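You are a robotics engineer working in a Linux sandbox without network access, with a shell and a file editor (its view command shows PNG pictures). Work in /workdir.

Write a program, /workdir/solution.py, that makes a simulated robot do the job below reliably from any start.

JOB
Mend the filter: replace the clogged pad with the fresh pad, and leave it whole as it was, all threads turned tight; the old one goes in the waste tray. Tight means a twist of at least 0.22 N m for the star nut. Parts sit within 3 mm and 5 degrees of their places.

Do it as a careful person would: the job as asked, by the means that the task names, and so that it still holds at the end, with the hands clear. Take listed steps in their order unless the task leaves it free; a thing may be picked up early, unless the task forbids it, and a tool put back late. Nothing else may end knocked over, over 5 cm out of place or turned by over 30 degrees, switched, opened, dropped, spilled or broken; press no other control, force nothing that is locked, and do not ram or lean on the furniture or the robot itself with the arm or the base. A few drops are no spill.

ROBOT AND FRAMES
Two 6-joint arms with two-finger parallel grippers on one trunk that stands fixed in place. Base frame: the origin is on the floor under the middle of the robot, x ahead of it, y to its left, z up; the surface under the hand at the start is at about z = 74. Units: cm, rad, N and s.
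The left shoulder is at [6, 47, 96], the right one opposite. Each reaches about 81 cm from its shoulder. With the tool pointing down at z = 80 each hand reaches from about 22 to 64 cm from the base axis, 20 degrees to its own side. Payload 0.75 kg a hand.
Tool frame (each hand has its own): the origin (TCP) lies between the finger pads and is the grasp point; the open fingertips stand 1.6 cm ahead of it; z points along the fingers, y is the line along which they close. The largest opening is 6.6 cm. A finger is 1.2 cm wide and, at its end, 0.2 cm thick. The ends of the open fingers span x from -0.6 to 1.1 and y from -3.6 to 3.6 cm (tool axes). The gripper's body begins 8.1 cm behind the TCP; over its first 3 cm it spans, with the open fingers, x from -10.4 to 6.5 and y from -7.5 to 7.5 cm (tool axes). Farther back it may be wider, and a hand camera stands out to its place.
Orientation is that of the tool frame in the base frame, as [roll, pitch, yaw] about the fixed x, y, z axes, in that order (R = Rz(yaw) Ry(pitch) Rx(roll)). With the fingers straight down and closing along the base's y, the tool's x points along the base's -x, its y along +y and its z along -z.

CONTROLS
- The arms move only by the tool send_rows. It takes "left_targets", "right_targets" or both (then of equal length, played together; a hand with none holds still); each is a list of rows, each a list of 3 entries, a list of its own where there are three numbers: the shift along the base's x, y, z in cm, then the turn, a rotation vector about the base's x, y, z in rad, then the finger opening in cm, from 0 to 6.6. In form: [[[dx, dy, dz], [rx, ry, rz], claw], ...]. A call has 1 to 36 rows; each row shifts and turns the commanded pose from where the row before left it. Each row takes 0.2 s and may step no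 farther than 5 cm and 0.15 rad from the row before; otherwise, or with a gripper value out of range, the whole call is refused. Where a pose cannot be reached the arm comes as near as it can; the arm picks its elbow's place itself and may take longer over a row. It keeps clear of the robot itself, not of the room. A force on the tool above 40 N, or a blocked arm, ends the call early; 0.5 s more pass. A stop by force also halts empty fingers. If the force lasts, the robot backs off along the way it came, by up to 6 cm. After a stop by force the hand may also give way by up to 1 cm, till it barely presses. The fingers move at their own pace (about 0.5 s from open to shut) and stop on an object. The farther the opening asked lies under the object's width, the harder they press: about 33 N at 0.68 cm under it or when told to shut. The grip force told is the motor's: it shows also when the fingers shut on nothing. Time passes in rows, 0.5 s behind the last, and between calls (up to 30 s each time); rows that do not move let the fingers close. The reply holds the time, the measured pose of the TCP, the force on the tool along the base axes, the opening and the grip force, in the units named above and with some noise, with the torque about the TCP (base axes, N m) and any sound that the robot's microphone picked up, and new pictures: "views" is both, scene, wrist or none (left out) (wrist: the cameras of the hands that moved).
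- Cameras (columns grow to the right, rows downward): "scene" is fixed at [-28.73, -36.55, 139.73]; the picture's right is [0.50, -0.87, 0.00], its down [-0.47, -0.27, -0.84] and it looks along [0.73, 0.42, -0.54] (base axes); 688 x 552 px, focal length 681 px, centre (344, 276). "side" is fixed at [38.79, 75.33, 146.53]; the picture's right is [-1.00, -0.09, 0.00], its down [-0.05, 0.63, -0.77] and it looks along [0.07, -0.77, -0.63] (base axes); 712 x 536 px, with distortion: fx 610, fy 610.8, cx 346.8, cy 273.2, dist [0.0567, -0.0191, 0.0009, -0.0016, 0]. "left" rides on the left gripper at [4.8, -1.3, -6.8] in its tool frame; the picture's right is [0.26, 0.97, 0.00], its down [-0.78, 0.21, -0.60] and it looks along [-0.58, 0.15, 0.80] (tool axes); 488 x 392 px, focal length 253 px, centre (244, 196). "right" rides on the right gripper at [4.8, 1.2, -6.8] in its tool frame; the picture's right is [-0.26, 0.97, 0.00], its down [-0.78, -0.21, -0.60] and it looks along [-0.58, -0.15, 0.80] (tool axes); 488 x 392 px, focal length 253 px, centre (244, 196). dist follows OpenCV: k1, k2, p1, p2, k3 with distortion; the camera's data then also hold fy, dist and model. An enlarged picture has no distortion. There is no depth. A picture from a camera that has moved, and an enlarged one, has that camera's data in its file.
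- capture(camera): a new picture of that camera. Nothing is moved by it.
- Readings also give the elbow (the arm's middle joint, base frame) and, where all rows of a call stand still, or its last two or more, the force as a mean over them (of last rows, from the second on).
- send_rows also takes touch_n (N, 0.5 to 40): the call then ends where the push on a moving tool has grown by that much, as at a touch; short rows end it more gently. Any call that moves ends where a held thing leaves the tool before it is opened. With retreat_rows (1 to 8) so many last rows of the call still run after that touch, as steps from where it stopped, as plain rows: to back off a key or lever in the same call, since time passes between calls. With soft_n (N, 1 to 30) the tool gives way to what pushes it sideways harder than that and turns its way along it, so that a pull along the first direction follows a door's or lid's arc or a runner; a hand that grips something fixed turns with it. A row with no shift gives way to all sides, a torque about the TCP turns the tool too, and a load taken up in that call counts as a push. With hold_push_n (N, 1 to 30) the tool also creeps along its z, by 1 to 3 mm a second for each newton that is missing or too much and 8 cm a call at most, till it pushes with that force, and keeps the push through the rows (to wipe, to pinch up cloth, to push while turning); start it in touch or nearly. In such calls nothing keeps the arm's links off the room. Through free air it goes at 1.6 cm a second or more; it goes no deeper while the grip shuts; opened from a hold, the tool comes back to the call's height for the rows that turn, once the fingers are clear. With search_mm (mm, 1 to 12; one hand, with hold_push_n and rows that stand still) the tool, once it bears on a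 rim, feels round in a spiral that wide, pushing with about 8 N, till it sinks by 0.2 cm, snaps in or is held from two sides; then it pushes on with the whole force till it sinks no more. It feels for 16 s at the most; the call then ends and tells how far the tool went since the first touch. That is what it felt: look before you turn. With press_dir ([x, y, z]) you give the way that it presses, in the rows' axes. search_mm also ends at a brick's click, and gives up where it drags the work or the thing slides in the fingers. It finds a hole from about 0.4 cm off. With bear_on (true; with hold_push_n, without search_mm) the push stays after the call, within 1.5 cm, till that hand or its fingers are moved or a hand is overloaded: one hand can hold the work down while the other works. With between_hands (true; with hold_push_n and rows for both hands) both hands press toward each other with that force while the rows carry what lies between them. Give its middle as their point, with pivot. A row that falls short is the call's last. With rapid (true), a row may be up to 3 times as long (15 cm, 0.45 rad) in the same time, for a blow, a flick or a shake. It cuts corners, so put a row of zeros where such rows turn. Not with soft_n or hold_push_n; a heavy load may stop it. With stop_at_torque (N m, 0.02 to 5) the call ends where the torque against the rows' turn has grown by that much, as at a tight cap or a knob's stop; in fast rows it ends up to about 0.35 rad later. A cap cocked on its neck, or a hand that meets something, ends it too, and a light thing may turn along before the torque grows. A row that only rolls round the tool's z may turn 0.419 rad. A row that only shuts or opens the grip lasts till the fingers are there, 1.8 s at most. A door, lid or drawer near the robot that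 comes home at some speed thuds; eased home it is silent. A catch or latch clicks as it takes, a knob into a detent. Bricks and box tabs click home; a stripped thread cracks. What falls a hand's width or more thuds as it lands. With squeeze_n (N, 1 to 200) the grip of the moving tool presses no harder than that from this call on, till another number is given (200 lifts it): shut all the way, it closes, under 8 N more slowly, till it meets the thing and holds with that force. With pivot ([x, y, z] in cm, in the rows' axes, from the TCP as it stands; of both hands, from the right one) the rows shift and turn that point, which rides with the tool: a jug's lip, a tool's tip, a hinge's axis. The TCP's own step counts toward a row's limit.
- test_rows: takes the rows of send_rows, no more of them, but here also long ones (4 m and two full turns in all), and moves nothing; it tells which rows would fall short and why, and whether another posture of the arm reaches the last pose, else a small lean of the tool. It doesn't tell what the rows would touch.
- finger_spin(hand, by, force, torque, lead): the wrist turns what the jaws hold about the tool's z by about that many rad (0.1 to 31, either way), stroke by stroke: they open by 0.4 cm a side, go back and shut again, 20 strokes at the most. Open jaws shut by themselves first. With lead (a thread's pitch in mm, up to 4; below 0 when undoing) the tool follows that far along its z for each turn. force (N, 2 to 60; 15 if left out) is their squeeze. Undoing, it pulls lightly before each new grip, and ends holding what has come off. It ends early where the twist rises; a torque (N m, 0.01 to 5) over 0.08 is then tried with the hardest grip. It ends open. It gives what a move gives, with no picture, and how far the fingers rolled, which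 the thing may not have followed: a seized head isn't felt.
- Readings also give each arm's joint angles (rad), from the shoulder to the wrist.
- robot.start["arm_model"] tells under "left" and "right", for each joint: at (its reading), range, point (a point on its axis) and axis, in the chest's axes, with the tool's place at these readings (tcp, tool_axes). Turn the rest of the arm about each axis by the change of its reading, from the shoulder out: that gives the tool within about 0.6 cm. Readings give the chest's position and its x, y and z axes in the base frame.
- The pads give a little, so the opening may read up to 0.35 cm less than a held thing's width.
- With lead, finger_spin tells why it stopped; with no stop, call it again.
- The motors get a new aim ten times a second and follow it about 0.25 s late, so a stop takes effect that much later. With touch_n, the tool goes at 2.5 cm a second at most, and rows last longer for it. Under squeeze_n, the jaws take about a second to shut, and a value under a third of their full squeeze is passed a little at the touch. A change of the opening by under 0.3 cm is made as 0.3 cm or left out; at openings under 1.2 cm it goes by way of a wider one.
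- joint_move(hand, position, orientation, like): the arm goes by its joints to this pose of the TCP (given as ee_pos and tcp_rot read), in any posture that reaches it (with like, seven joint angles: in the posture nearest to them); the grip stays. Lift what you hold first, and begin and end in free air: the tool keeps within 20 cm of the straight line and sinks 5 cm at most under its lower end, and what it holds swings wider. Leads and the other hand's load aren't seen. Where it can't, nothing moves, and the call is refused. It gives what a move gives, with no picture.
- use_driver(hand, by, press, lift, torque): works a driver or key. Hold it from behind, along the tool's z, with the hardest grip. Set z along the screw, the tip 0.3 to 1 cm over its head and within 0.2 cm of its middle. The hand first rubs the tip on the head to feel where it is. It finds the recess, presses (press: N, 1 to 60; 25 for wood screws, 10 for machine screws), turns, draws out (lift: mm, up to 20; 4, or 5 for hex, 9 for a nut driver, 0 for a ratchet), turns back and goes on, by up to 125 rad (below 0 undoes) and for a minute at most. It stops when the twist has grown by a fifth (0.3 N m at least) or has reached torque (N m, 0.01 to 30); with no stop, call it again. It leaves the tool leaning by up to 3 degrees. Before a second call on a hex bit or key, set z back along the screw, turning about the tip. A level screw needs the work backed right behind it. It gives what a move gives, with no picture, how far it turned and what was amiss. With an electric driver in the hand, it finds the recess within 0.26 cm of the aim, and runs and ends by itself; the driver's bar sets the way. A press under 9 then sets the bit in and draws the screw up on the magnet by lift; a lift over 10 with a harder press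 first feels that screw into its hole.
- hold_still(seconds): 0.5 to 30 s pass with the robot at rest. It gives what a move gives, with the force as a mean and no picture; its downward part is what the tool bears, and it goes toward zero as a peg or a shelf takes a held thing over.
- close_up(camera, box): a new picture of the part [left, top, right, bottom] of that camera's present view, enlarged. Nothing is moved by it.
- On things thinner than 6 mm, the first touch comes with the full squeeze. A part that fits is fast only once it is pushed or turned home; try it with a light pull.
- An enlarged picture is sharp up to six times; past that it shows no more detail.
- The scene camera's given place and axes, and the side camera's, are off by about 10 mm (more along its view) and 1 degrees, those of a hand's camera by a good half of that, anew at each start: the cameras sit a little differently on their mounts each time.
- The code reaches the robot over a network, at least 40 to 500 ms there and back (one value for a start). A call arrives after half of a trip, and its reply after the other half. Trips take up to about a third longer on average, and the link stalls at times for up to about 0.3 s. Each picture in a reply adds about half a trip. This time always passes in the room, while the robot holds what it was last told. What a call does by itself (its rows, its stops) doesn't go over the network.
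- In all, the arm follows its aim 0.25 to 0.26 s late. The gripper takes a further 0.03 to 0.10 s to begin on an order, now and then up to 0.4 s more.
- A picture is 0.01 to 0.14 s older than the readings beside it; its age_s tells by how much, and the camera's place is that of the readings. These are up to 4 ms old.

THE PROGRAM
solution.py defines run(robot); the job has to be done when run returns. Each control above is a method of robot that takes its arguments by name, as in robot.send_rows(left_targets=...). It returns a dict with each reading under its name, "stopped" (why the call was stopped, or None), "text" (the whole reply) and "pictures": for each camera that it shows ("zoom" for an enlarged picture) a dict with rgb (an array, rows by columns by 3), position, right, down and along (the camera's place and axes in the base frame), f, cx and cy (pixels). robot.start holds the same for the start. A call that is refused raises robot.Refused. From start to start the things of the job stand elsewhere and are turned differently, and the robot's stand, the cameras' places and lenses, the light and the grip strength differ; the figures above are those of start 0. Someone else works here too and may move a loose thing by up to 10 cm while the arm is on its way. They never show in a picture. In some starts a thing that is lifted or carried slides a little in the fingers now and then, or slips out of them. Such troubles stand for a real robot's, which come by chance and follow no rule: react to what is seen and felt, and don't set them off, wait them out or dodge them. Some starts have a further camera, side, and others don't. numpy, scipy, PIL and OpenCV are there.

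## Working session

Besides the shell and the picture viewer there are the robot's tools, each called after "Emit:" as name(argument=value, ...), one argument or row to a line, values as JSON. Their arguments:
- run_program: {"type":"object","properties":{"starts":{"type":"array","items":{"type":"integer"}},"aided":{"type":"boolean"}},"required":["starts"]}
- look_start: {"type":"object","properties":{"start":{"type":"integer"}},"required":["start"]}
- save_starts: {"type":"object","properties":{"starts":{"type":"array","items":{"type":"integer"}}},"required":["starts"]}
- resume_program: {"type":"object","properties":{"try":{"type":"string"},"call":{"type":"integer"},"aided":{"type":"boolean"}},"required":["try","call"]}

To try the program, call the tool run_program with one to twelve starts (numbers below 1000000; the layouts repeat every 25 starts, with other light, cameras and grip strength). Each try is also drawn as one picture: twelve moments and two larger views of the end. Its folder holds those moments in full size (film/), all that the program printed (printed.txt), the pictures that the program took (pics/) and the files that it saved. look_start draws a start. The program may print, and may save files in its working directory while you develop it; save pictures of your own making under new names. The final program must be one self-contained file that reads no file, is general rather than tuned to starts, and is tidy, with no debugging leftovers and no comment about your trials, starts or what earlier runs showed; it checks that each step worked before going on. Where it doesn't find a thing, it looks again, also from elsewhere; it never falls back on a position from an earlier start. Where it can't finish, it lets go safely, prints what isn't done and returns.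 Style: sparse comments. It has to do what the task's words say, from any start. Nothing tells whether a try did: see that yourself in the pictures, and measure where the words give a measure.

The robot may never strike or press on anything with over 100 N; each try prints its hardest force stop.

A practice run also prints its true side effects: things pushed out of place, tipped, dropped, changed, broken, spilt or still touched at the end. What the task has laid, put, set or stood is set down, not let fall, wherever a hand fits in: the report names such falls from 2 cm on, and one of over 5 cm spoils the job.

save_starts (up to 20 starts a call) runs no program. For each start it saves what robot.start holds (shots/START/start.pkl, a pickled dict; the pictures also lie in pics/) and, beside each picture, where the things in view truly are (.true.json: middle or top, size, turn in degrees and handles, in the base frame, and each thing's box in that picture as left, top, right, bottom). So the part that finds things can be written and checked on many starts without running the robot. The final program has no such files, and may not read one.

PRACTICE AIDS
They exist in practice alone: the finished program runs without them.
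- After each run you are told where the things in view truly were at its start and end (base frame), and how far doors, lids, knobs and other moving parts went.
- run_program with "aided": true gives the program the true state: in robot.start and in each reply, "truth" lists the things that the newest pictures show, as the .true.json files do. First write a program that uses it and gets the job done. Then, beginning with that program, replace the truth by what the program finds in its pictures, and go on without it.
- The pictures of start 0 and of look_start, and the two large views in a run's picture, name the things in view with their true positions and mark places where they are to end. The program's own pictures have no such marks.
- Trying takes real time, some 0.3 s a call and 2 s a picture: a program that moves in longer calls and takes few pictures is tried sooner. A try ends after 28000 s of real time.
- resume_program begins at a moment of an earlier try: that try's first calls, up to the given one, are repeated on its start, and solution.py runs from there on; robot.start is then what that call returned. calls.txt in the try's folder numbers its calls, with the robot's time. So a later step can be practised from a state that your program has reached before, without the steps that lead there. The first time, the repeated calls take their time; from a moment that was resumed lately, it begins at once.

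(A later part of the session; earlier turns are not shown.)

View /workdir/pics/a.png

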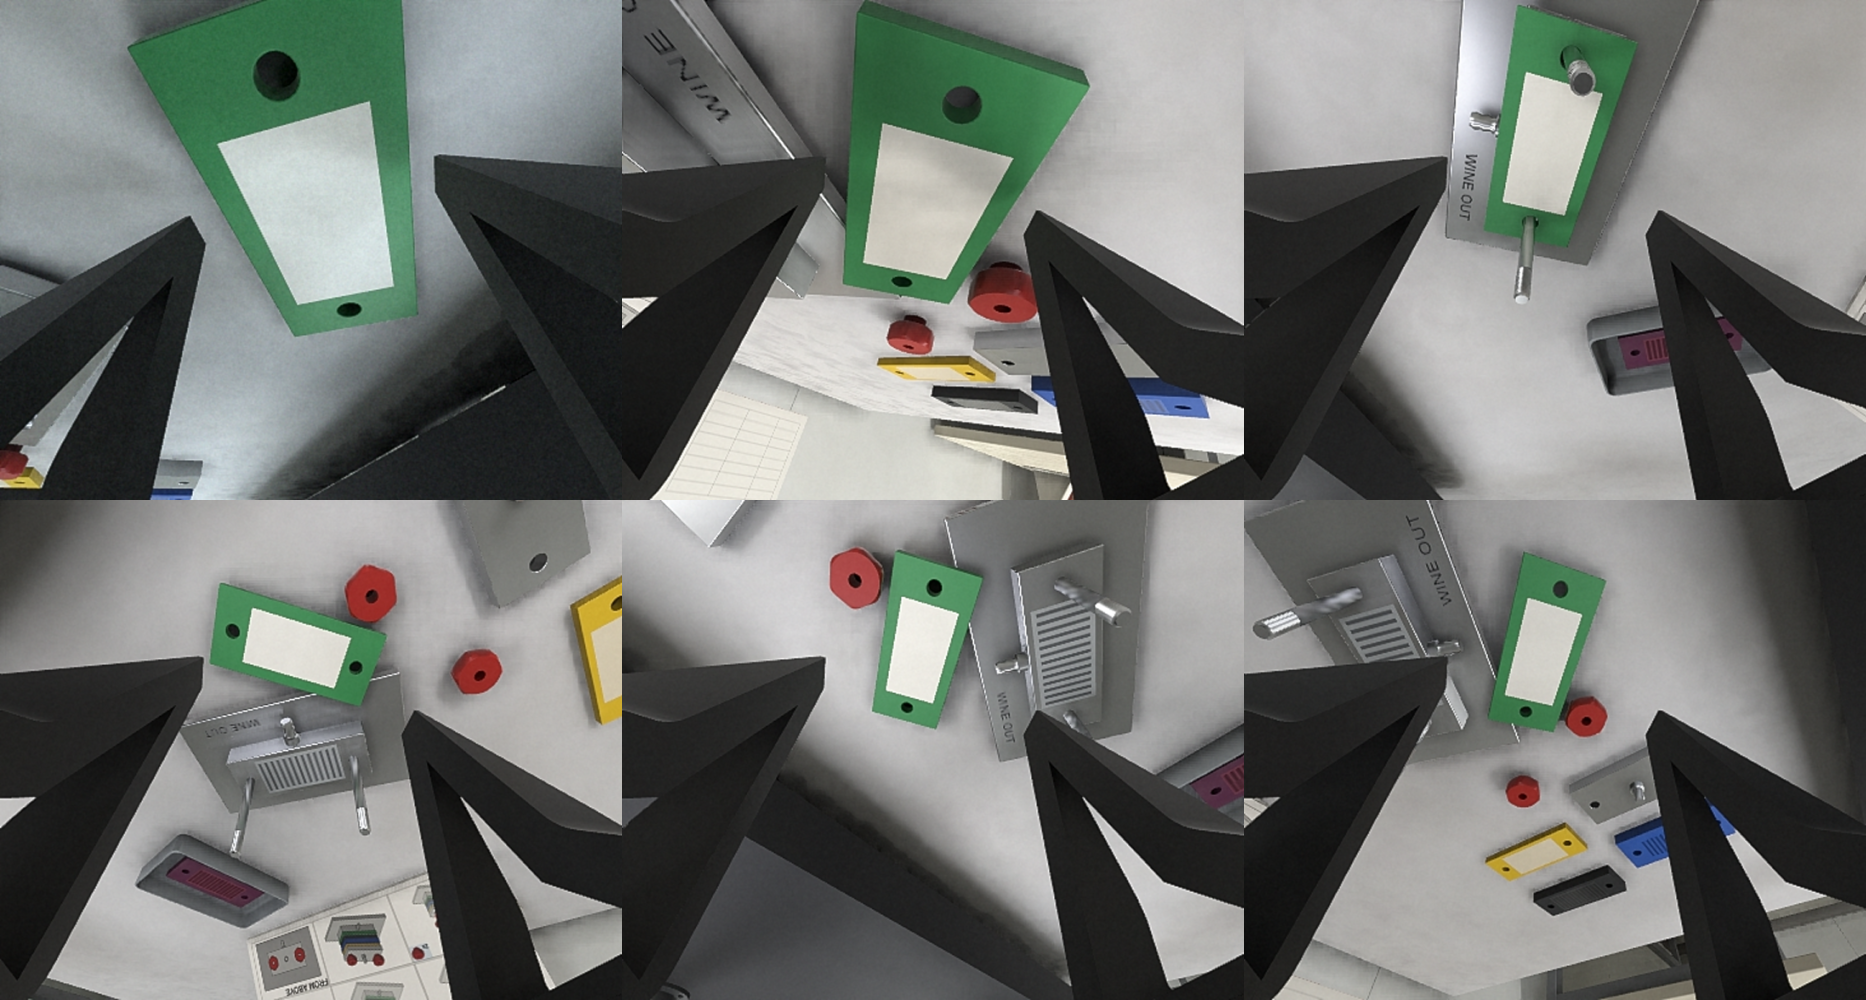

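```bash
cd /workdir && ls && wc -l p[0-9]_*.py
```

```text
__pycache__
build.sh
cal1.pkl
cal1.py
cal2.py
crop.py
dev.py
devjob.py
exp.py
exp2.py
fing.py
fr.py
fr2.py
fr3.py
fr4.py
gd.py
kin.py
lg.py
lib0.py
main.py
mock.py
mont.py
orth.py
ov.py
p1_geo.py
p2_vis.py
p3_arm.py
p4_parts.py
p5_bench.py
p6_handle.py
p7_job.py
pics
rect.py
replay.py
runs
sb.py
shots
slips.py
solution.py
start0
summ.py
t1.py
t2.py
t3.py
t4.py
tr.py
truth.py
vis.py
  109 p1_geo.py
  248 p2_vis.py
  283 p3_arm.py
  126 p4_parts.py
  270 p5_bench.py
  222 p6_handle.py
  256 p7_job.py
 1514 total
```

```bash
cd /workdir && cat p1_geo.py p2_vis.py
```

```text
"""Replace the clogged pad of a plate filter.

The hand cameras find every part by fitting its edges; each arm calibrates itself on what it sees.
Lengths are in cm, poses are 4x4 matrices, and a part's origin is the middle of its underside.
"""
from collections import Counter
from contextlib import suppress
from dataclasses import dataclass, field, replace
from itertools import combinations

import cv2
import numpy as np
from scipy.optimize import least_squares
from scipy.spatial.transform import Rotation

TABLE = 74.0
OPEN = 6.6
TIP = 1.6
UP = np.array([0.0, 0.0, 1.0])
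DEG = np.pi / 180


class Mishap(Exception):
    """A move that went wrong and can be tried again."""


class Trouble(Exception):
    """A step that could not be done."""


# ---------------------------------------------------------------- geometry

def turn(v):
    return cv2.Rodrigues(np.array(v, float))[0]


def turn_vector(R):
    return Rotation.from_matrix(R).as_rotvec()


def pose(R=np.eye(3), p=(0, 0, 0)):
    T = np.eye(4)
    T[:3, :3], T[:3, 3] = R, p
    return T


def shift(x=0.0, y=0.0, z=0.0):
    return pose(p=(x, y, z))


def spin(x=0.0, y=0.0, z=0.0):
    return pose(turn((x, y, z)))


def upright(x, y, yaw, z=TABLE):
    return shift(x, y, z) @ spin(z=yaw)


def inv(T):
    return pose(T[:3, :3].T, -T[:3, :3].T @ T[:3, 3])


def apply(T, points):
    return np.asarray(points, float) @ T[:3, :3].T + T[:3, 3]


def nudge(T, step):
    """T turned by step[:3] and shifted by step[3:], in its own axes."""
    return T @ pose(turn(step[:3]), step[3:])


def step_between(A, B):
    D = inv(A) @ B
    return np.r_[turn_vector(D[:3, :3]), D[:3, 3]]


def yaw_of(T):
    return np.arctan2(T[1, 0], T[0, 0])


def tilt_of(T):
    return np.arccos(np.clip(T[2, 2], -1, 1))


def levelled(T, height=0.0):
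    """T set upright about the point at this height on its axis."""
    x, y, z = apply(T, (0, 0, height))
    return upright(x, y, yaw_of(T), z - height)


def wrap(angle, period=2 * np.pi):
    return (angle + period / 2) % period - period / 2


def heading(yaw):
    return np.array([np.cos(yaw), np.sin(yaw)])


def norm(v):
    return np.linalg.norm(v, axis=-1)


def apart(A, B):
    return norm(A[:2, 3] - B[:2, 3])


DOWN = spin(x=np.pi)
REVERSED = spin(z=np.pi)


# ---------------------------------------------------------------- shapes

def box(length, width, low, high, x=0.0, y=0.0):
    return np.array([[x - length / 2, y - width / 2, low], [x + length / 2, y + width / 2, high]])


def corners(b):
    return np.array([[x, y, z] for x in b[:, 0] for y in b[:, 1] for z in b[:, 2]])


def line(a, b, step=0.5):
    a, b = np.array(a, float), np.array(b, float)
    n = max(int(norm(b - a) / step), 1)
    return np.c_[a + np.outer((np.arange(n) + 0.5) / n, b - a), np.tile((b - a) / norm(b - a), (n, 1))]


def loop(points, step=0.5):
    return np.vstack([line(a, b, step) for a, b in zip(points, np.roll(points, -1, 0))])


def rectangle(length, width, z):
    return loop(np.array([[1, 1, 1], [-1, 1, 1], [-1, -1, 1], [1, -1, 1]]) * [length / 2, width / 2, z])


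def box_edges(b):
    c = corners(b)
    return np.vstack([line(c[i], c[i + k]) for k in (1, 2, 4) for i in range(8) if not i & k])


def ring(x, z, radius, n=16):
    c, s = heading(np.arange(n) * 2 * np.pi / n)
    return np.c_[x + radius * c, radius * s, z + 0 * c, -s, c, 0 * c]


def lathe(profile, x=0.0, n=24):
    """Points on an upright body of (height, radius, depth of six lobes) rings."""
    angles = np.arange(n) * 2 * np.pi / n
    return np.vstack([np.c_[(heading(angles) * (radius + lobes * np.cos(6 * angles))).T + (x, 0), [z] * n]
                      for z, radius, lobes in profile])


def silhouette(points, eye):
    rays = points - eye
    along, *across = np.linalg.svd(rays.mean(0)[None])[2]
    flat = rays @ np.transpose(across) / (rays @ along)[:, None]
    return loop(points[cv2.convexHull(flat.astype(np.float32) * 1000, returnPoints=False)[:, 0]], 0.3)


@dataclass
class Shape:
    """Edge points with their directions, boxes that hide them, and convex bodies that show as outlines."""
    edges: list
    solids: list = field(default_factory=list)
    bodies: list = field(default_factory=list)

    def seen_from(self, eye):
        edges = self.edges + [silhouette(body, eye) for body in self.bodies]
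        edges = np.vstack(edges)
        points = edges[:, :3]
        rays = eye - points + 1e-9
        free = np.ones(len(points), bool)
        for b in self.solids:
            t0, t1 = (b[0] + 0.02 - points) / rays, (b[1] - 0.02 - points) / rays
            enter, leave = np.minimum(t0, t1).max(1), np.maximum(t0, t1).min(1)
            free &= ~((enter < leave) & (leave > 0) & (enter < 1))
        return points[free], edges[free, 3:]


# ---------------------------------------------------------------- pictures

class View:
    """A picture, the pose of its camera and a mask of the pixels that show the room."""

    def __init__(self, picture, camera=None):
        self.rgb = picture['rgb']
        self.f, self.centre = picture['f'], np.array([picture['cx'], picture['cy']]) - 0.5
        axes = np.array([picture['right'], picture['down'], picture['along']]).T
        self.camera = pose(Rotation.from_matrix(axes).as_matrix(), picture['position']) if camera is None else camera
        self.log = cv2.GaussianBlur(np.log(self.rgb.astype(np.float32) + 20), (0, 0), 0.7)
        self.clear = np.zeros(self.rgb.shape[:2], np.uint8)
        self.clear[2:-2, 2:-2] = 1

    def pixels(self, points):
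        p = apply(inv(self.camera), points)
        return self.f * p[..., :2] / np.maximum(p[..., 2:], 0.3) + self.centre

    def on_plane(self, pixel, z):
        ray = self.camera[:3, :3] @ np.r_[(pixel - self.centre) / self.f, 1]
        return self.camera[:3, 3] + ray * (z - self.camera[2, 3]) / min(ray[2], -1e-3)

    def cover(self, points, margin=3):
        hull = cv2.convexHull(np.clip(self.pixels(points), -2e4, 2e4).astype(np.int32))
        cv2.fillConvexPoly(self.clear, hull, 0)
        cv2.polylines(self.clear, [hull], True, 0, 2 * margin)

    def sample(self, image, pixels):
        flat = pixels.astype(np.float32).reshape(len(pixels), -1, 2)
        return cv2.remap(image, flat, None, cv2.INTER_LINEAR).reshape(*pixels.shape[:-1], -1)

    def shows(self, pixels):
        return self.sample(self.clear, pixels)[..., 0] > 0

    def tint(self, points):
        """Brightness, red over green and blue over green at these points, against the picture's white."""
        pixels = self.pixels(points)
        if self.shows(pixels).sum() < 3:
            return None
        greys = self.log[::4, ::4].reshape(-1, 3)
        greys = greys[np.ptp(greys, axis=1) < max(0.28, np.percentile(np.ptp(greys, axis=1), 40))]
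        greys = greys[np.argsort(greys.sum(1))]
        white = np.median(greys[len(greys) * 11 // 20:len(greys) * 9 // 10], 0)
        r, g, b = np.median(self.sample(self.log, pixels)[self.shows(pixels)], 0) - white
        return np.array([(r + g + b) / 3, r - g, b - g])


@dataclass
class Fit:
    """Of the edges, a share lies in view; quality is how well those match, support grows with their length."""
    pose: np.ndarray = None
    share: float = 0.0
    quality: float = 0.0
    support: float = 0.0
    information: np.ndarray = None


def edge_peaks(view, shape, T, spread):
    """Edges in the picture across each visible model edge, and how a step of T moves the model edge."""
    points, along = shape.seen_from(apply(inv(T), view.camera[:3, 3]))
    pixels = view.pixels(apply(T, points))
    keep = view.shows(pixels)
    if keep.sum() < 12:
        return None
    points, along, pixels = points[keep], along[keep], pixels[keep]
    tangent = view.pixels(apply(T, points + 0.01 * along)) - pixels
    tangent /= norm(tangent)[:, None] + 1e-12
    normal = tangent[:, ::-1] * (1, -1)
    J = np.stack([((view.pixels(apply(nudge(T, s), points)) - pixels) * normal).sum(1) / 1e-4
                  for s in np.eye(6) * 1e-4], 1)
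    reach = int(np.clip(3 * norm(J * spread).max(), 4, 70))
    offsets = np.arange(-reach - 0.5, reach + 0.6, 0.5)
    across = pixels[:, None] + offsets[None, :, None] * normal[:, None]
    profile = np.mean([view.sample(view.log, across + k * tangent[:, None]) for k in (-2, 0, 2)], 0)
    slope = norm(profile[:, 2:] - profile[:, :-2]) * view.shows(across[:, 1:-1])
    before, here, after = slope[:, :-2], slope[:, 1:-1], slope[:, 2:]
    strength = (here > before) * (here >= after) * (before * after > 0) * here ** 2 / (here ** 2 + 0.06 ** 2)
    place = offsets[2:-2] + 0.25 * (before - after) / np.minimum(before - 2 * here + after, -1e-6)
    best = np.argsort(-strength, 1)[:, :8]
    weight = 1 / np.exp(-(norm(pixels[:, None] - pixels) / 4) ** 2).sum(1)
    return J, np.take_along_axis(place, best, 1), np.take_along_axis(strength, best, 1), weight, [keep.mean()]


def settle_edges(peaks, steps, widths, home, spread):
    """Pulls each trial step onto the nearest edges; returns the best, its quality and its information."""
    J, place, strength, weight, _ = peaks
    prior = np.diag(1 / spread ** 2)
    for width in widths:
        miss = place[None] - (steps @ J.T)[..., None]
        pull = strength / (1 + (miss / width) ** 2) ** 2
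        nearest = pull.argmax(2)[..., None]
        miss, pull = (np.take_along_axis(a, nearest, 2)[..., 0] for a in (miss, pull))
        weighted = J.T * (pull * weight)[:, None] * (0.8 / width ** 2)
        information = weighted @ J
        gradient = weighted @ miss[..., None] + ((home - steps) @ prior)[..., None]
        steps = steps + np.linalg.solve(information + prior, gradient)[..., 0]
    best = np.argmax(0.4 * pull @ weight - 0.5 * (((steps - home) / spread) ** 2).sum(1))
    return steps[best], pull[best] @ weight / weight.sum(), information[best]


def fit(views, shape, guess, spread, trials=120):
    """The pose near guess whose edges match the pictures; spread is (degrees x3, cm x3) in the part's axes."""
    spread = np.array(spread, float) * [DEG, DEG, DEG, 1, 1, 1]
    rng = np.random.default_rng(0)
    T = guess
    for scale, count, widths in ((1, trials, (8, 6, 4, 3, 2, 2, 1.5)), (0.3, trials // 3, (3, 2, 2, 1.5, 1.5)),
                                 (0, 1, (1.5, 1.2, 1.2, 1.2))):
        peaks = filter(None, (edge_peaks(view, shape, T, spread * scale) for view in views))
        peaks = [np.concatenate(column) for column in zip(*peaks)]
        if not peaks:
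            return Fit(guess)
        steps = rng.normal(size=(count, 6)) * spread * scale
        steps[0] = 0
        step, quality, information = settle_edges(peaks, steps, widths, step_between(T, guess), spread)
        T = nudge(T, step)
    weight, shares = peaks[3:]
    return Fit(T, shares.max(), quality, weight.sum() * (quality - 0.3), information)


def rectangles(view, length, width, centre, span, tilt=np.eye(4)):
    """(score, pose) of the rectangles of this size and tilt that the picture's edges suggest round a point."""
    cell = max(0.25, span / 300)
    n, along, across = int(span / cell), round(length / cell / 2), round(width / cell / 2)
    lens = np.array([[view.f, 0, view.centre[0]], [0, view.f, view.centre[1]], [0, 0, 1]])
    peaks = []
    for yaw in np.arange(0, 180, 4) * DEG:
        origin = shift(*centre) @ spin(z=yaw) @ tilt @ shift(-span / 2, -span / 2)
        H = lens @ (inv(view.camera) @ origin)[:3, [0, 1, 3]] * [cell, cell, 1]
        flat, clear = (cv2.warpPerspective(image, H, (n, n), flags=cv2.WARP_INVERSE_MAP | cv2.INTER_LINEAR)
                       for image in (view.log, view.clear))
        clear = cv2.erode(clear, np.ones((3, 3)))
        gx, gy = (cv2.transform(cv2.Sobel(flat, -1, k, 1 - k) ** 2, np.ones((1, 3))) for k in (1, 0))
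        lean = (gy - gx) / (gx + gy + 0.05) * clear
        long, short = (cv2.dilate(cv2.blur(sign * lean + np.float32(0.25) * (clear == 0), size), np.ones((2, 2)))
                       for sign, size in ((1, (2 * along - 1, 1)), (-1, (1, 2 * across - 1))))
        sides = np.array([np.roll(long, k * across, 0) for k in (-1, 1)]
                         + [np.roll(short, k * along, 1) for k in (-1, 1)])
        score = (sides[:2].mean(0) + sides.mean(0) + sides.min(0)) / 3
        for row, column in np.argwhere((score == cv2.dilate(score, np.ones((9, 9)))) & (score > 0.3)):
            if along < min(row, column) and max(row, column) < n - along:
                peaks.append((score[row, column], origin @ shift((column - 0.5) * cell, (row - 0.5) * cell)))
    return peaks


def distinct(peaks, count):
    """The best poses among these (score, pose) pairs, without near repeats."""
    kept = []
    for _, T in sorted(peaks, key=lambda peak: -peak[0])[:3000]:
        if all(norm(T[:3, 3] - K[:3, 3]) > 1.2 or np.abs(np.diag(T[:3, :3].T @ K[:3, :3])).min() < 0.97 for K in kept):
            kept.append(T)
            if len(kept) == count:
                break
    return kept


def red_spots(view, z, width):
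    """Middles, at height z, of the red patches that are about this wide there."""
    r, g, b = cv2.split(cv2.GaussianBlur(view.rgb.astype(np.float32), (0, 0), 0.8) + 2)
    red = (r > 1.7 * g) & (r > 1.7 * b) & (r > 45) & (g < 1.5 * b + 8) & (b < 1.3 * g + 6)
    spots = []
    for outline in cv2.findContours(red.astype(np.uint8), cv2.RETR_EXTERNAL, cv2.CHAIN_APPROX_NONE)[0]:
        middle, radius = cv2.minEnclosingCircle(outline)
        point = view.on_plane(np.array(middle), z)
        if 0.55 < 2 * radius * apply(inv(view.camera), point)[2] / view.f / width < 1.7:
            spots.append(point)
    return spots


def red_bodies(views, width):
    """Points in space where the red patches of two pictures agree."""
    rays = [(view.camera[:3, 3], spot) for view in views for spot in red_spots(view, TABLE + 5, width)]
    found = []
    for (eye, spot), (other_eye, other_spot) in combinations(rays, 2):
        if norm(eye - other_eye) > 3:
            (s, t), *_ = np.linalg.lstsq(np.c_[spot - eye, other_eye - other_spot], other_eye - eye, rcond=None)
            a, b = eye + s * (spot - eye), other_eye + t * (other_spot - other_eye)
            if norm(a - b) < 0.7 and TABLE < a[2] < TABLE + 15:
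                found.append((-norm(a - b), shift(*(a + b) / 2)))
    return distinct(found, 5)
```

```bash
cd /workdir && cat p3_arm.py p4_parts.py
```

```text
# ---------------------------------------------------------------- arms

JOINTS = [0, 1, 3, 4, 5, 6]
FRICTION = np.array([4.5, 12.0, 8.0, 2.5, 2.0, 5.0]) / 1000
SAG = np.array([0.0, -17.0, -12.0, 0.0, 2.0, 0.0]) / 1000
REACH = 60.2
CRUISE = TABLE + 16.0
FINGER_X = 0.3
FINGER = ((0.5, 1.65, 0.0, 0.25), (1.9, -3.0, 0.15, 2.4), (2.3, -4.5, 0.2, 3.0), (2.3, -6.0, 0.2, 3.0))
FINGER_CORNER = (0.8, 0.0, 1.5)


class Arm:
    """One arm. Poses are true ones: the joint readings corrected by the calibrated offsets."""

    def __init__(self, robot, hand):
        self.robot, self.hand = robot, hand
        model, chest = robot.start['arm_model'][hand], np.array(robot.start['chest position'])
        self.home, self.limits = np.array(model['at'])[JOINTS], np.array(model['range'])[JOINTS]
        self.points = np.array(model['point'])[JOINTS] + chest
        self.axes = np.array(model['axis'])[JOINTS]
        self.axes /= norm(self.axes)[:, None]
        self.rest = pose(Rotation.from_matrix(np.array(model['tool_axes']).T).as_matrix(), model['tcp'] + chest)
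        self.shoulder = self.points[1]
        self.wrist = apply(inv(self.rest), self.points[4])
        self.offsets, self.mount_error = np.zeros(6), np.zeros(6)
        self.sightings, self.finger_marks, self.calibrated = [], [], False
        self.claw, self.load, self.held = OPEN, None, None
        self.take(robot.start)
        self.mount = inv(self.read) @ View(robot.start['pictures'][hand]).camera
        self.command, self.goal, self.slack, self.bias = self.read, None, np.zeros(6), SAG
        self.reset_command()

    def forward(self, q, jacobian=False):
        T, axes, points = np.eye(4), [], []
        for axis, point, angle in zip(self.axes, self.points, q - self.home):
            axes.append(T[:3, :3] @ axis)
            points.append(apply(T, point))
            R = turn(axis * angle)
            T = T @ pose(R, point - R @ point)
        T = T @ self.rest
        if not jacobian:
            return T
        return T, np.hstack([np.cross(axes, T[:3, 3] - points), axes]).T

    def inverse(self, goal, q):
        for _ in range(60):
            T, J = self.forward(q, True)
            miss = np.r_[goal[:3, 3] - T[:3, 3], turn_vector(goal[:3, :3] @ T[:3, :3].T)]
            if np.abs(miss).max() < 1e-4:
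                break
            dq = np.linalg.solve(J.T @ J + 1e-4 * np.eye(6), J.T @ miss)
            q = q + dq * min(1, 0.3 / np.abs(dq).max())
            q[2] = max(q[2], 0.24)
        return q

    def take(self, reply):
        self.reply = reply
        self.read = pose(Rotation.from_euler('xyz', reply[self.hand + '_tcp_rot']).as_matrix(),
                         reply[self.hand + '_ee_pos'])
        self.q = self.inverse(self.read, np.array(reply[self.hand + '_joint angles'])[JOINTS])
        self.gap = reply[self.hand + '_finger_gap']

    @property
    def tool(self):
        return self.forward(self.q + self.offsets)

    def stretch(self, T):
        """From shoulder to wrist; a low wrist counts for more, as the shoulder nears its end stop."""
        way = apply(T, self.wrist) - self.shoulder
        return max(norm(way), norm(way) / np.cos(max(10 * DEG - np.arcsin(way[2] / norm(way)), 0)) - 0.4)

    def leaned(self, T, reach=REACH, pivot=None):
        """T leaned about its TCP, or a pivot, by as little as brings it within reach."""
        axis = np.cross(T[:3, 3] - self.shoulder, UP)
        about = pose(p=T[:3, 3] if pivot is None else pivot)
        for angle in np.arange(0, 45, 0.5) * DEG:
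            leaning = about @ spin(*axis / norm(axis) * angle) @ inv(about) @ T
            if self.stretch(leaning) <= reach:
                break
        return leaning

    def bearing(self, T):
        """The direction from T back to the shoulder."""
        x, y = self.shoulder[:2] - T[:2, 3]
        return np.arctan2(y, x)

    def twist(self, T):
        """About the wrist's angle at T, clockwise from above."""
        return wrap(self.bearing(T) - yaw_of(T))

    def over(self, point, twist=0.0):
        T = pose(p=point)
        return T @ spin(z=self.bearing(T) - twist) @ DOWN

    # -- motion

    def reset_command(self):
        """Gives the arm a known command, as rows are relative and a stop changes it. For free air only."""
        command = self.forward(self.q + SAG)
        angles = Rotation.from_matrix(command[:3, :3]).as_euler('xyz')
        try:
            self.take(self.robot.joint_move(hand=self.hand, position=command[:3, 3].tolist(), orientation=angles.tolist(),
                                            like=self.reply[self.hand + '_joint angles']))
        except self.robot.Refused:
            return
        self.command, self.goal, self.slack, self.bias = command, None, np.zeros(6), SAG

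    def targets(self, rows):
        befores = [self.command] + [T for T, _ in rows]
        return {self.hand + '_targets': [[(T[:3, 3] - before[:3, 3]).tolist(),
                                          turn_vector(T[:3, :3] @ before[:3, :3].T).tolist(), float(claw)]
                                         for before, (T, claw) in zip(befores, rows)]}

    def send(self, rows, **options):
        """Plays (command pose, claw) rows; returns whether they all ran."""
        self.goal = None
        for first in range(0, len(rows), 36):
            batch = rows[first:first + 36]
            self.take(self.robot.send_rows(**self.targets(batch), **options))
            self.command, self.claw = batch[-1]
            halted = self.reply['stopped'] or 'out of reach' in self.reply['text']
            if halted:
                self.command, self.slack = self.read, np.zeros(6)
            if self.load and not self.holds(self.load):
                raise Mishap(f'the {self.load.name} slipped out of the fingers')
            if halted:
                return False
        return True

    def rows_to(self, goals, speed, claw):
        """Rows along straight lines through goals, with each joint's friction added in its direction of travel."""
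        rows, q, T, last = [], self.q + self.offsets, self.tool, self.command
        for goal in goals:
            change = goal[:3, 3] - T[:3, 3]
            tilt = np.cross(T[:3, 2], goal[:3, 2])
            tilt *= np.arcsin(min(norm(tilt), 1)) / max(norm(tilt), 1e-9)
            roll = turn_vector((turn(tilt) @ T[:3, :3]).T @ goal[:3, :3])[2]
            wanted = self.twist(goal) - self.twist(T) + wrap(self.bearing(T) - self.bearing(goal))
            roll = wanted + wrap(roll - wanted)
            n = int(max(norm(change) / speed, (abs(roll) + norm(tilt)) / 0.12)) + 1
            for t in np.arange(1, n + 1) / n:
                between = pose(turn(tilt * t) @ T[:3, :3] @ turn(UP * roll * t), T[:3, 3] + change * t)
                before, q = q, self.inverse(self.leaned(between, REACH + 0.25), q)
                self.slack = np.clip(self.slack + (q - before) / 0.001, -1, 1)
                aim = self.forward(q - self.offsets + self.bias + FRICTION * self.slack)
                jump = step_between(last, aim)
                parts = int(max(norm(jump[:3]) / 0.145, norm(jump[3:]) / 4.8)) + 1
                rows += [(nudge(last, jump * k / parts), claw) for k in range(1, parts + 1)]
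                last = aim
            rows += rows[-1:] * 2
            T = goal
        return rows

    def move(self, *goals, speed=3.0, claw=None):
        if not self.send(self.rows_to(goals, speed, self.claw if claw is None else claw)):
            raise Mishap(f'the {self.hand} arm was stopped')
        self.goal = goals[-1]

    def route(self, goal):
        """The way to goal over everything on the table."""
        return [shift(z=CRUISE - T[2, 3]) @ T for T in (self.tool, goal) if T[2, 3] < CRUISE] + [goal]

    def travel(self, goal, claw=None):
        self.move(*self.route(goal), claw=claw)

    def reaches(self, goal):
        """Asks the robot whether it can go to goal, once the other arm is out of the way."""
        slack = self.slack
        rows = self.rows_to(self.route(goal), 4.5, OPEN)
        self.slack = slack
        answer = self.robot.test_rows(**self.targets(rows[::-4][::-1]))['text']
        return 'short' not in answer or 'other arm' in answer

    def rise(self, height, speed=2.0):
        self.move(shift(z=height) @ self.tool, speed=speed)

    def retreat(self, height):
        """Goes up to this height, nearer to the shoulder where straight up is out of reach."""
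        for back in (0, 2, 4):
            goal = shift(*back * heading(self.bearing(self.tool)), max(height - self.tool[2, 3], 0.5)) @ self.tool
            if self.send(self.rows_to([goal], 2.0, self.claw)):
                break
        self.reset_command()

    def miss(self, goal):
        return goal[:3, 3] - self.tool[:3, 3], norm(step_between(self.tool, goal)[:3])

    def settle(self, goal, sideways, below, above, tries):
        """Corrects a pose in free air until the readings agree with it; its height may be off by below or above."""
        for _ in range(tries):
            error, angle = self.miss(goal)
            height_ok = -above < error[2] < below
            if norm(error[:2]) < sideways and height_ok and angle < 8 * DEG * sideways:
                break
            if self.goal is not None:
                lag = self.inverse(self.goal, self.q + self.offsets) - self.q - self.offsets
                self.bias = np.clip(self.bias + 0.6 * np.clip(lag, -0.02, 0.02), SAG - 0.04, SAG + 0.04)
            self.move(shift(z=-np.clip(error[2] + 0.04, -above / 2, below)) @ goal if height_ok else goal)

    def holds(self, part):
        return self.claw == 0 and self.gap > part.size[1] - 0.8

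    def fingers(self, claw):
        self.send([(self.command, claw)] * 2)

    def relax(self):
        """Takes the strain off a hand that something holds in place."""
        self.slack = np.zeros(6)
        self.send([(self.forward(self.q + self.bias), self.claw)])

    def roll(self, angle, rise=0.0, step=0.4, **options):
        n = int(abs(angle) / step) + 1
        return self.send([(shift(z=rise * k / n) @ self.command @ spin(z=angle * k / n), self.claw)
                          for k in range(1, n + 1)], **options)

    # -- camera

    def camera_at(self, q, offsets, mount_error):
        return self.forward(q + offsets) @ nudge(self.mount, mount_error)

    def look(self, window=None):
        if window is None:
            picture = self.robot.capture(camera=self.hand)['pictures'][self.hand]
        else:
            picture = self.robot.close_up(camera=self.hand, box=window)['pictures']['zoom']
        view = View(picture)
        view.q = self.inverse(view.camera @ inv(self.mount), self.q)
        view.camera = self.camera_at(view.q, self.offsets, self.mount_error)
        view.tool = self.forward(view.q + self.offsets)
        for side in (-1, 1):
            for pair in zip(FINGER, FINGER[1:]):
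                view.cover(apply(view.tool, [(FINGER_X + k * half, side * (self.gap / 2 + y), z)
                                             for half, z, *ys in pair for y in ys for k in (-1, 1)]))
        return view

    def mark_fingers(self):
        """Notes where the open fingertips' corners appear."""
        view = self.look([114, 60, 374, 268])
        grey = view.log.mean(2)
        for side in (-1, 1):
            corner = np.array(FINGER_CORNER) + (0, side * self.gap / 2, 0)
            expected = view.pixels(apply(view.tool, corner))
            low = np.maximum(expected - 70, 0).astype(int)
            patch = grey[low[1]:low[1] + 140, low[0]:low[0] + 140]
            dark, bright = np.percentile(patch, (4, 70))
            count, labels, stats, _ = cv2.connectedComponentsWithStats((patch < (dark + bright) / 2).astype(np.uint8))
            if bright - dark < 0.6 or count < 2:
                continue
            pixels = np.argwhere(labels == 1 + stats[1:, 4].argmax())[:, ::-1] + low
            outward = view.pixels(apply(view.tool, corner + (0.6, -side * 0.3, 0.6))) - expected
            found = pixels[np.argsort(pixels @ outward)[-3:]].mean(0)
            if norm(found - expected) < 60:
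                self.finger_marks.append((corner, (found - view.centre) / view.f))

    def calibrate(self, landmark):
        """Solves joint offsets, camera mount and the pose of the upright landmark from its sightings."""
        x = np.r_[self.offsets, self.mount_error, 0.0, landmark[:2, 3], yaw_of(landmark)]
        spread = np.r_[np.array([1, 1, 1.2, 2, 1.5, 5, 0.5, 0.5, 0.5]) * DEG, 0.4, 0.4, 0.4, 0.15]

        def residuals(x):
            out = [x[:13] / spread / 2]
            for q, seen, root in self.sightings:
                there = self.camera_at(q, x[:6], x[6:12]) @ seen
                out.append(root @ step_between(there, upright(*x[13:], TABLE + x[12])) / 2)
            for corner, ray in self.finger_marks:
                p = apply(inv(nudge(self.mount, x[6:12])), corner)
                out.append((p[:2] / p[2] - ray) / 0.006)
            return np.concatenate(out)

        for loss in ('soft_l1', 'cauchy'):
            x = least_squares(residuals, x, loss=loss, x_scale='jac', max_nfev=12).x
        self.offsets, self.mount_error = x[:6], x[6:12]
        misfits = norm(residuals(x)[13:13 + 6 * len(self.sightings)].reshape(-1, 6))
        return upright(*x[13:], TABLE + x[12]), misfits

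    def note(self, view, found):
        floor = np.diag(np.array([0.15 * DEG] * 3 + [0.04] * 3) ** 2)
        covariance = np.linalg.inv(found.information + np.eye(6) * 1e-2) + floor
        root = np.linalg.cholesky(np.linalg.inv(covariance)).T
        self.sightings.append((view.q, inv(view.camera) @ found.pose, root))


# ---------------------------------------------------------------- parts

LENGTH = 12.4
STUDS, STUD_TOP = (-4.8, 4.8), 11.5
NUT_SEAT, THREAD, PITCH = 9.5, 0.8, 0.125
PEDESTAL = box(LENGTH, 5.0, 1.0, 3.5)
KNOB = ((0.8, 1.58, 0), (0.97, 1.72, 0.07), (2.02, 1.72, 0.07), (2.2, 1.58, 0))
HUB = ((0, 0.9, 0), (0.8, 0.9, 0))
KNOB_MIDDLE = 1.5
BARB = ((2.0, 0.42, 0), (3.45, 0.42, 0), (3.6, 0.35, 0))
STEEL, GREY, BLACK = (-1.1, 1.0, 0, 0), (-0.9, -0.05, -0.03, 0.03), (-2.0, -0.6, -0.02, 0.02)
RED, GREEN, BLUE = (-1.6, 0, 0.8, -0.05), (-1.3, 0, -0.55, -0.37), (-1.3, 0, -0.38, 0.5)
YELLOW, PURPLE = (-1.1, 0.1, 0.15, -0.95), (-1.5, -0.2, 0.33, 0.2)
STAND = box(30, 200, 0, TABLE + 9.6, x=3.5)


@dataclass(eq=False)
class Part:
    """Its tint is the least and most brightness, red over green and blue over green.

    Its grips are (awkwardness, tool pose in the part's frame) pairs.
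    """
    name: str
    size: tuple
    tint: tuple
    shape: Shape
    seat: np.ndarray = None
    grips: list = None
    pose: np.ndarray = None

    @property
    def solid(self):
        return box(*self.size[:2], 0, self.size[2])

    @property
    def round(self):
        return self.size[0] == self.size[1]

    @property
    def hull(self):
        return np.vstack(self.shape.bodies) if self.round else corners(self.solid)

    def lowest(self, T):
        return apply(T, self.hull)[:, 2].min()

    def matches(self, view, T):
        """Whether the picture allows the part's colour at T."""
        if self.round:
            points = ring(0, self.size[2], 1.0)[:, :3]
        else:
            points = np.array([(x, y, 1) for x in (-0.46, -0.34, 0.34, 0.46) for y in (-0.3, -0.17, 0.17, 0.3)]) * self.size
        tint = view.tint(apply(T, points)) if self.tint else None
        if tint is None:
            return True
        low, high, *colour = self.tint
        return low < tint[0] < high and norm(tint[1:] - colour) < 0.12 + 0.5 * norm(colour)

    def fit(self, views, guess, spread, trials=120):
        """The best fit near guess; it has no quality if the colour is wrong."""
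        if self.round:
            spread = (spread[0], spread[0], 7, spread[3], spread[3], spread[5])
        found = max((fit(views, self.shape, guess @ spin(z=phase * DEG), spread, trials)
                     for phase in ((0, 20, -20) if self.round else (0,))), key=lambda f: f.quality)
        return found if np.mean([self.matches(view, found.pose) for view in views]) > 0.5 else Fit(guess, found.share)

    def turns(self):
        """The turns that leave it looking the same."""
        count = 6 if self.round else 2
        return [spin(z=2 * np.pi * k / count) for k in range(count)]

    def turned_like(self, T, model):
        return min((T @ R for R in self.turns()), key=lambda P: abs(wrap(yaw_of(P) - yaw_of(model))))


def fingertips(x, z, lean=0.0):
    """The tool's pose with the fingertips at this point."""
    return shift(x, 0, z) @ spin(y=lean) @ DOWN @ shift(-FINGER_X, 0, -TIP)


def plate(name, width, thickness, height, tint, window=False, barb=False):
    solid = box(LENGTH, width, 0, thickness)
    shape = Shape([box_edges(solid)] + [ring(x, thickness, 0.53, 12) for x in STUDS], [solid])
    if window:
        shape.edges.append(rectangle(7.4, 4.0, thickness))
    if barb:
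        shape.bodies.append(lathe(BARB, n=12))
    holds = [(x, lean) for x in (1.8, 3.6) for lean in (0, 0.15, 0.3, 0.45, -0.15)] + [(-3.6, -0.15), (-3.6, -0.4)]
    grips = [(0.15 * abs(x) + abs(lean) + (x < 0), fingertips(x, 0.2 * thickness + 0.5 * abs(lean), lean))
             for x, lean in holds]
    return Part(name, (LENGTH, width, thickness), tint, shape, shift(z=height), grips)


def star_nut(x):
    solids = [box(*size, 0.8, 2.2) for size in ((3.1, 1.4), (2.4, 2.4), (1.4, 3.1))] + [box(1.25, 1.25, 0, 0.9)]
    shape = Shape([ring(0, z, 0.44, 20) for z in (0, 2.2)] + [ring(0, 0, 0.9)], solids, [lathe(KNOB, n=36), lathe(HUB)])
    return Part('star nut', (3.6, 3.6, 2.2), RED, shape, shift(x, 0, NUT_SEAT), [(0, fingertips(0, 0.9))])


def waste_tray():
    rims = [line(np.multiply(a, (side, side, 1)), np.multiply(b, (side, side, 1)))
            for side in (-1, 1) for wall in (0, 0.3)
            for a, b in (((-8, 5.5 - wall, 2.8), (8, 5.5 - wall, 2.8)), ((9 - wall, -4.5, 2.8), (9 - wall, 4.5, 2.8)))]
    return Part('waste tray', (18, 11, 2.8), GREY, Shape(rims))


def stud_shape(low, solids, studs=STUDS):
    return Shape([ring(x, STUD_TOP, 0.32, 16) for x in studs], solids,
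                 [lathe(((low, 0.4, 0), (STUD_TOP - 0.08, 0.4, 0)), x, 16) for x in studs])


def filter_shape(stack):
    """The foot with these parts on it."""
    solids = [box(20, 12, 0, 1.0), PEDESTAL] + [apply(part.seat, part.solid) for part in stack if not part.round]
    shape = stud_shape(solids[-1][1, 2], solids)
    shape.edges += [box_edges(solid) for solid in solids]
    for nut in (part for part in stack if part.round):
        shape.edges.append(ring(nut.seat[0, 3], NUT_SEAT + 2.2, 0.44))
        solids.append(apply(nut.seat, box(3.2, 3.2, 0.5, 2.19)))
    return shape


def distance_to(points, T, solid):
    local = apply(inv(T), points)
    return norm(local - np.clip(local, *solid)).min()
```

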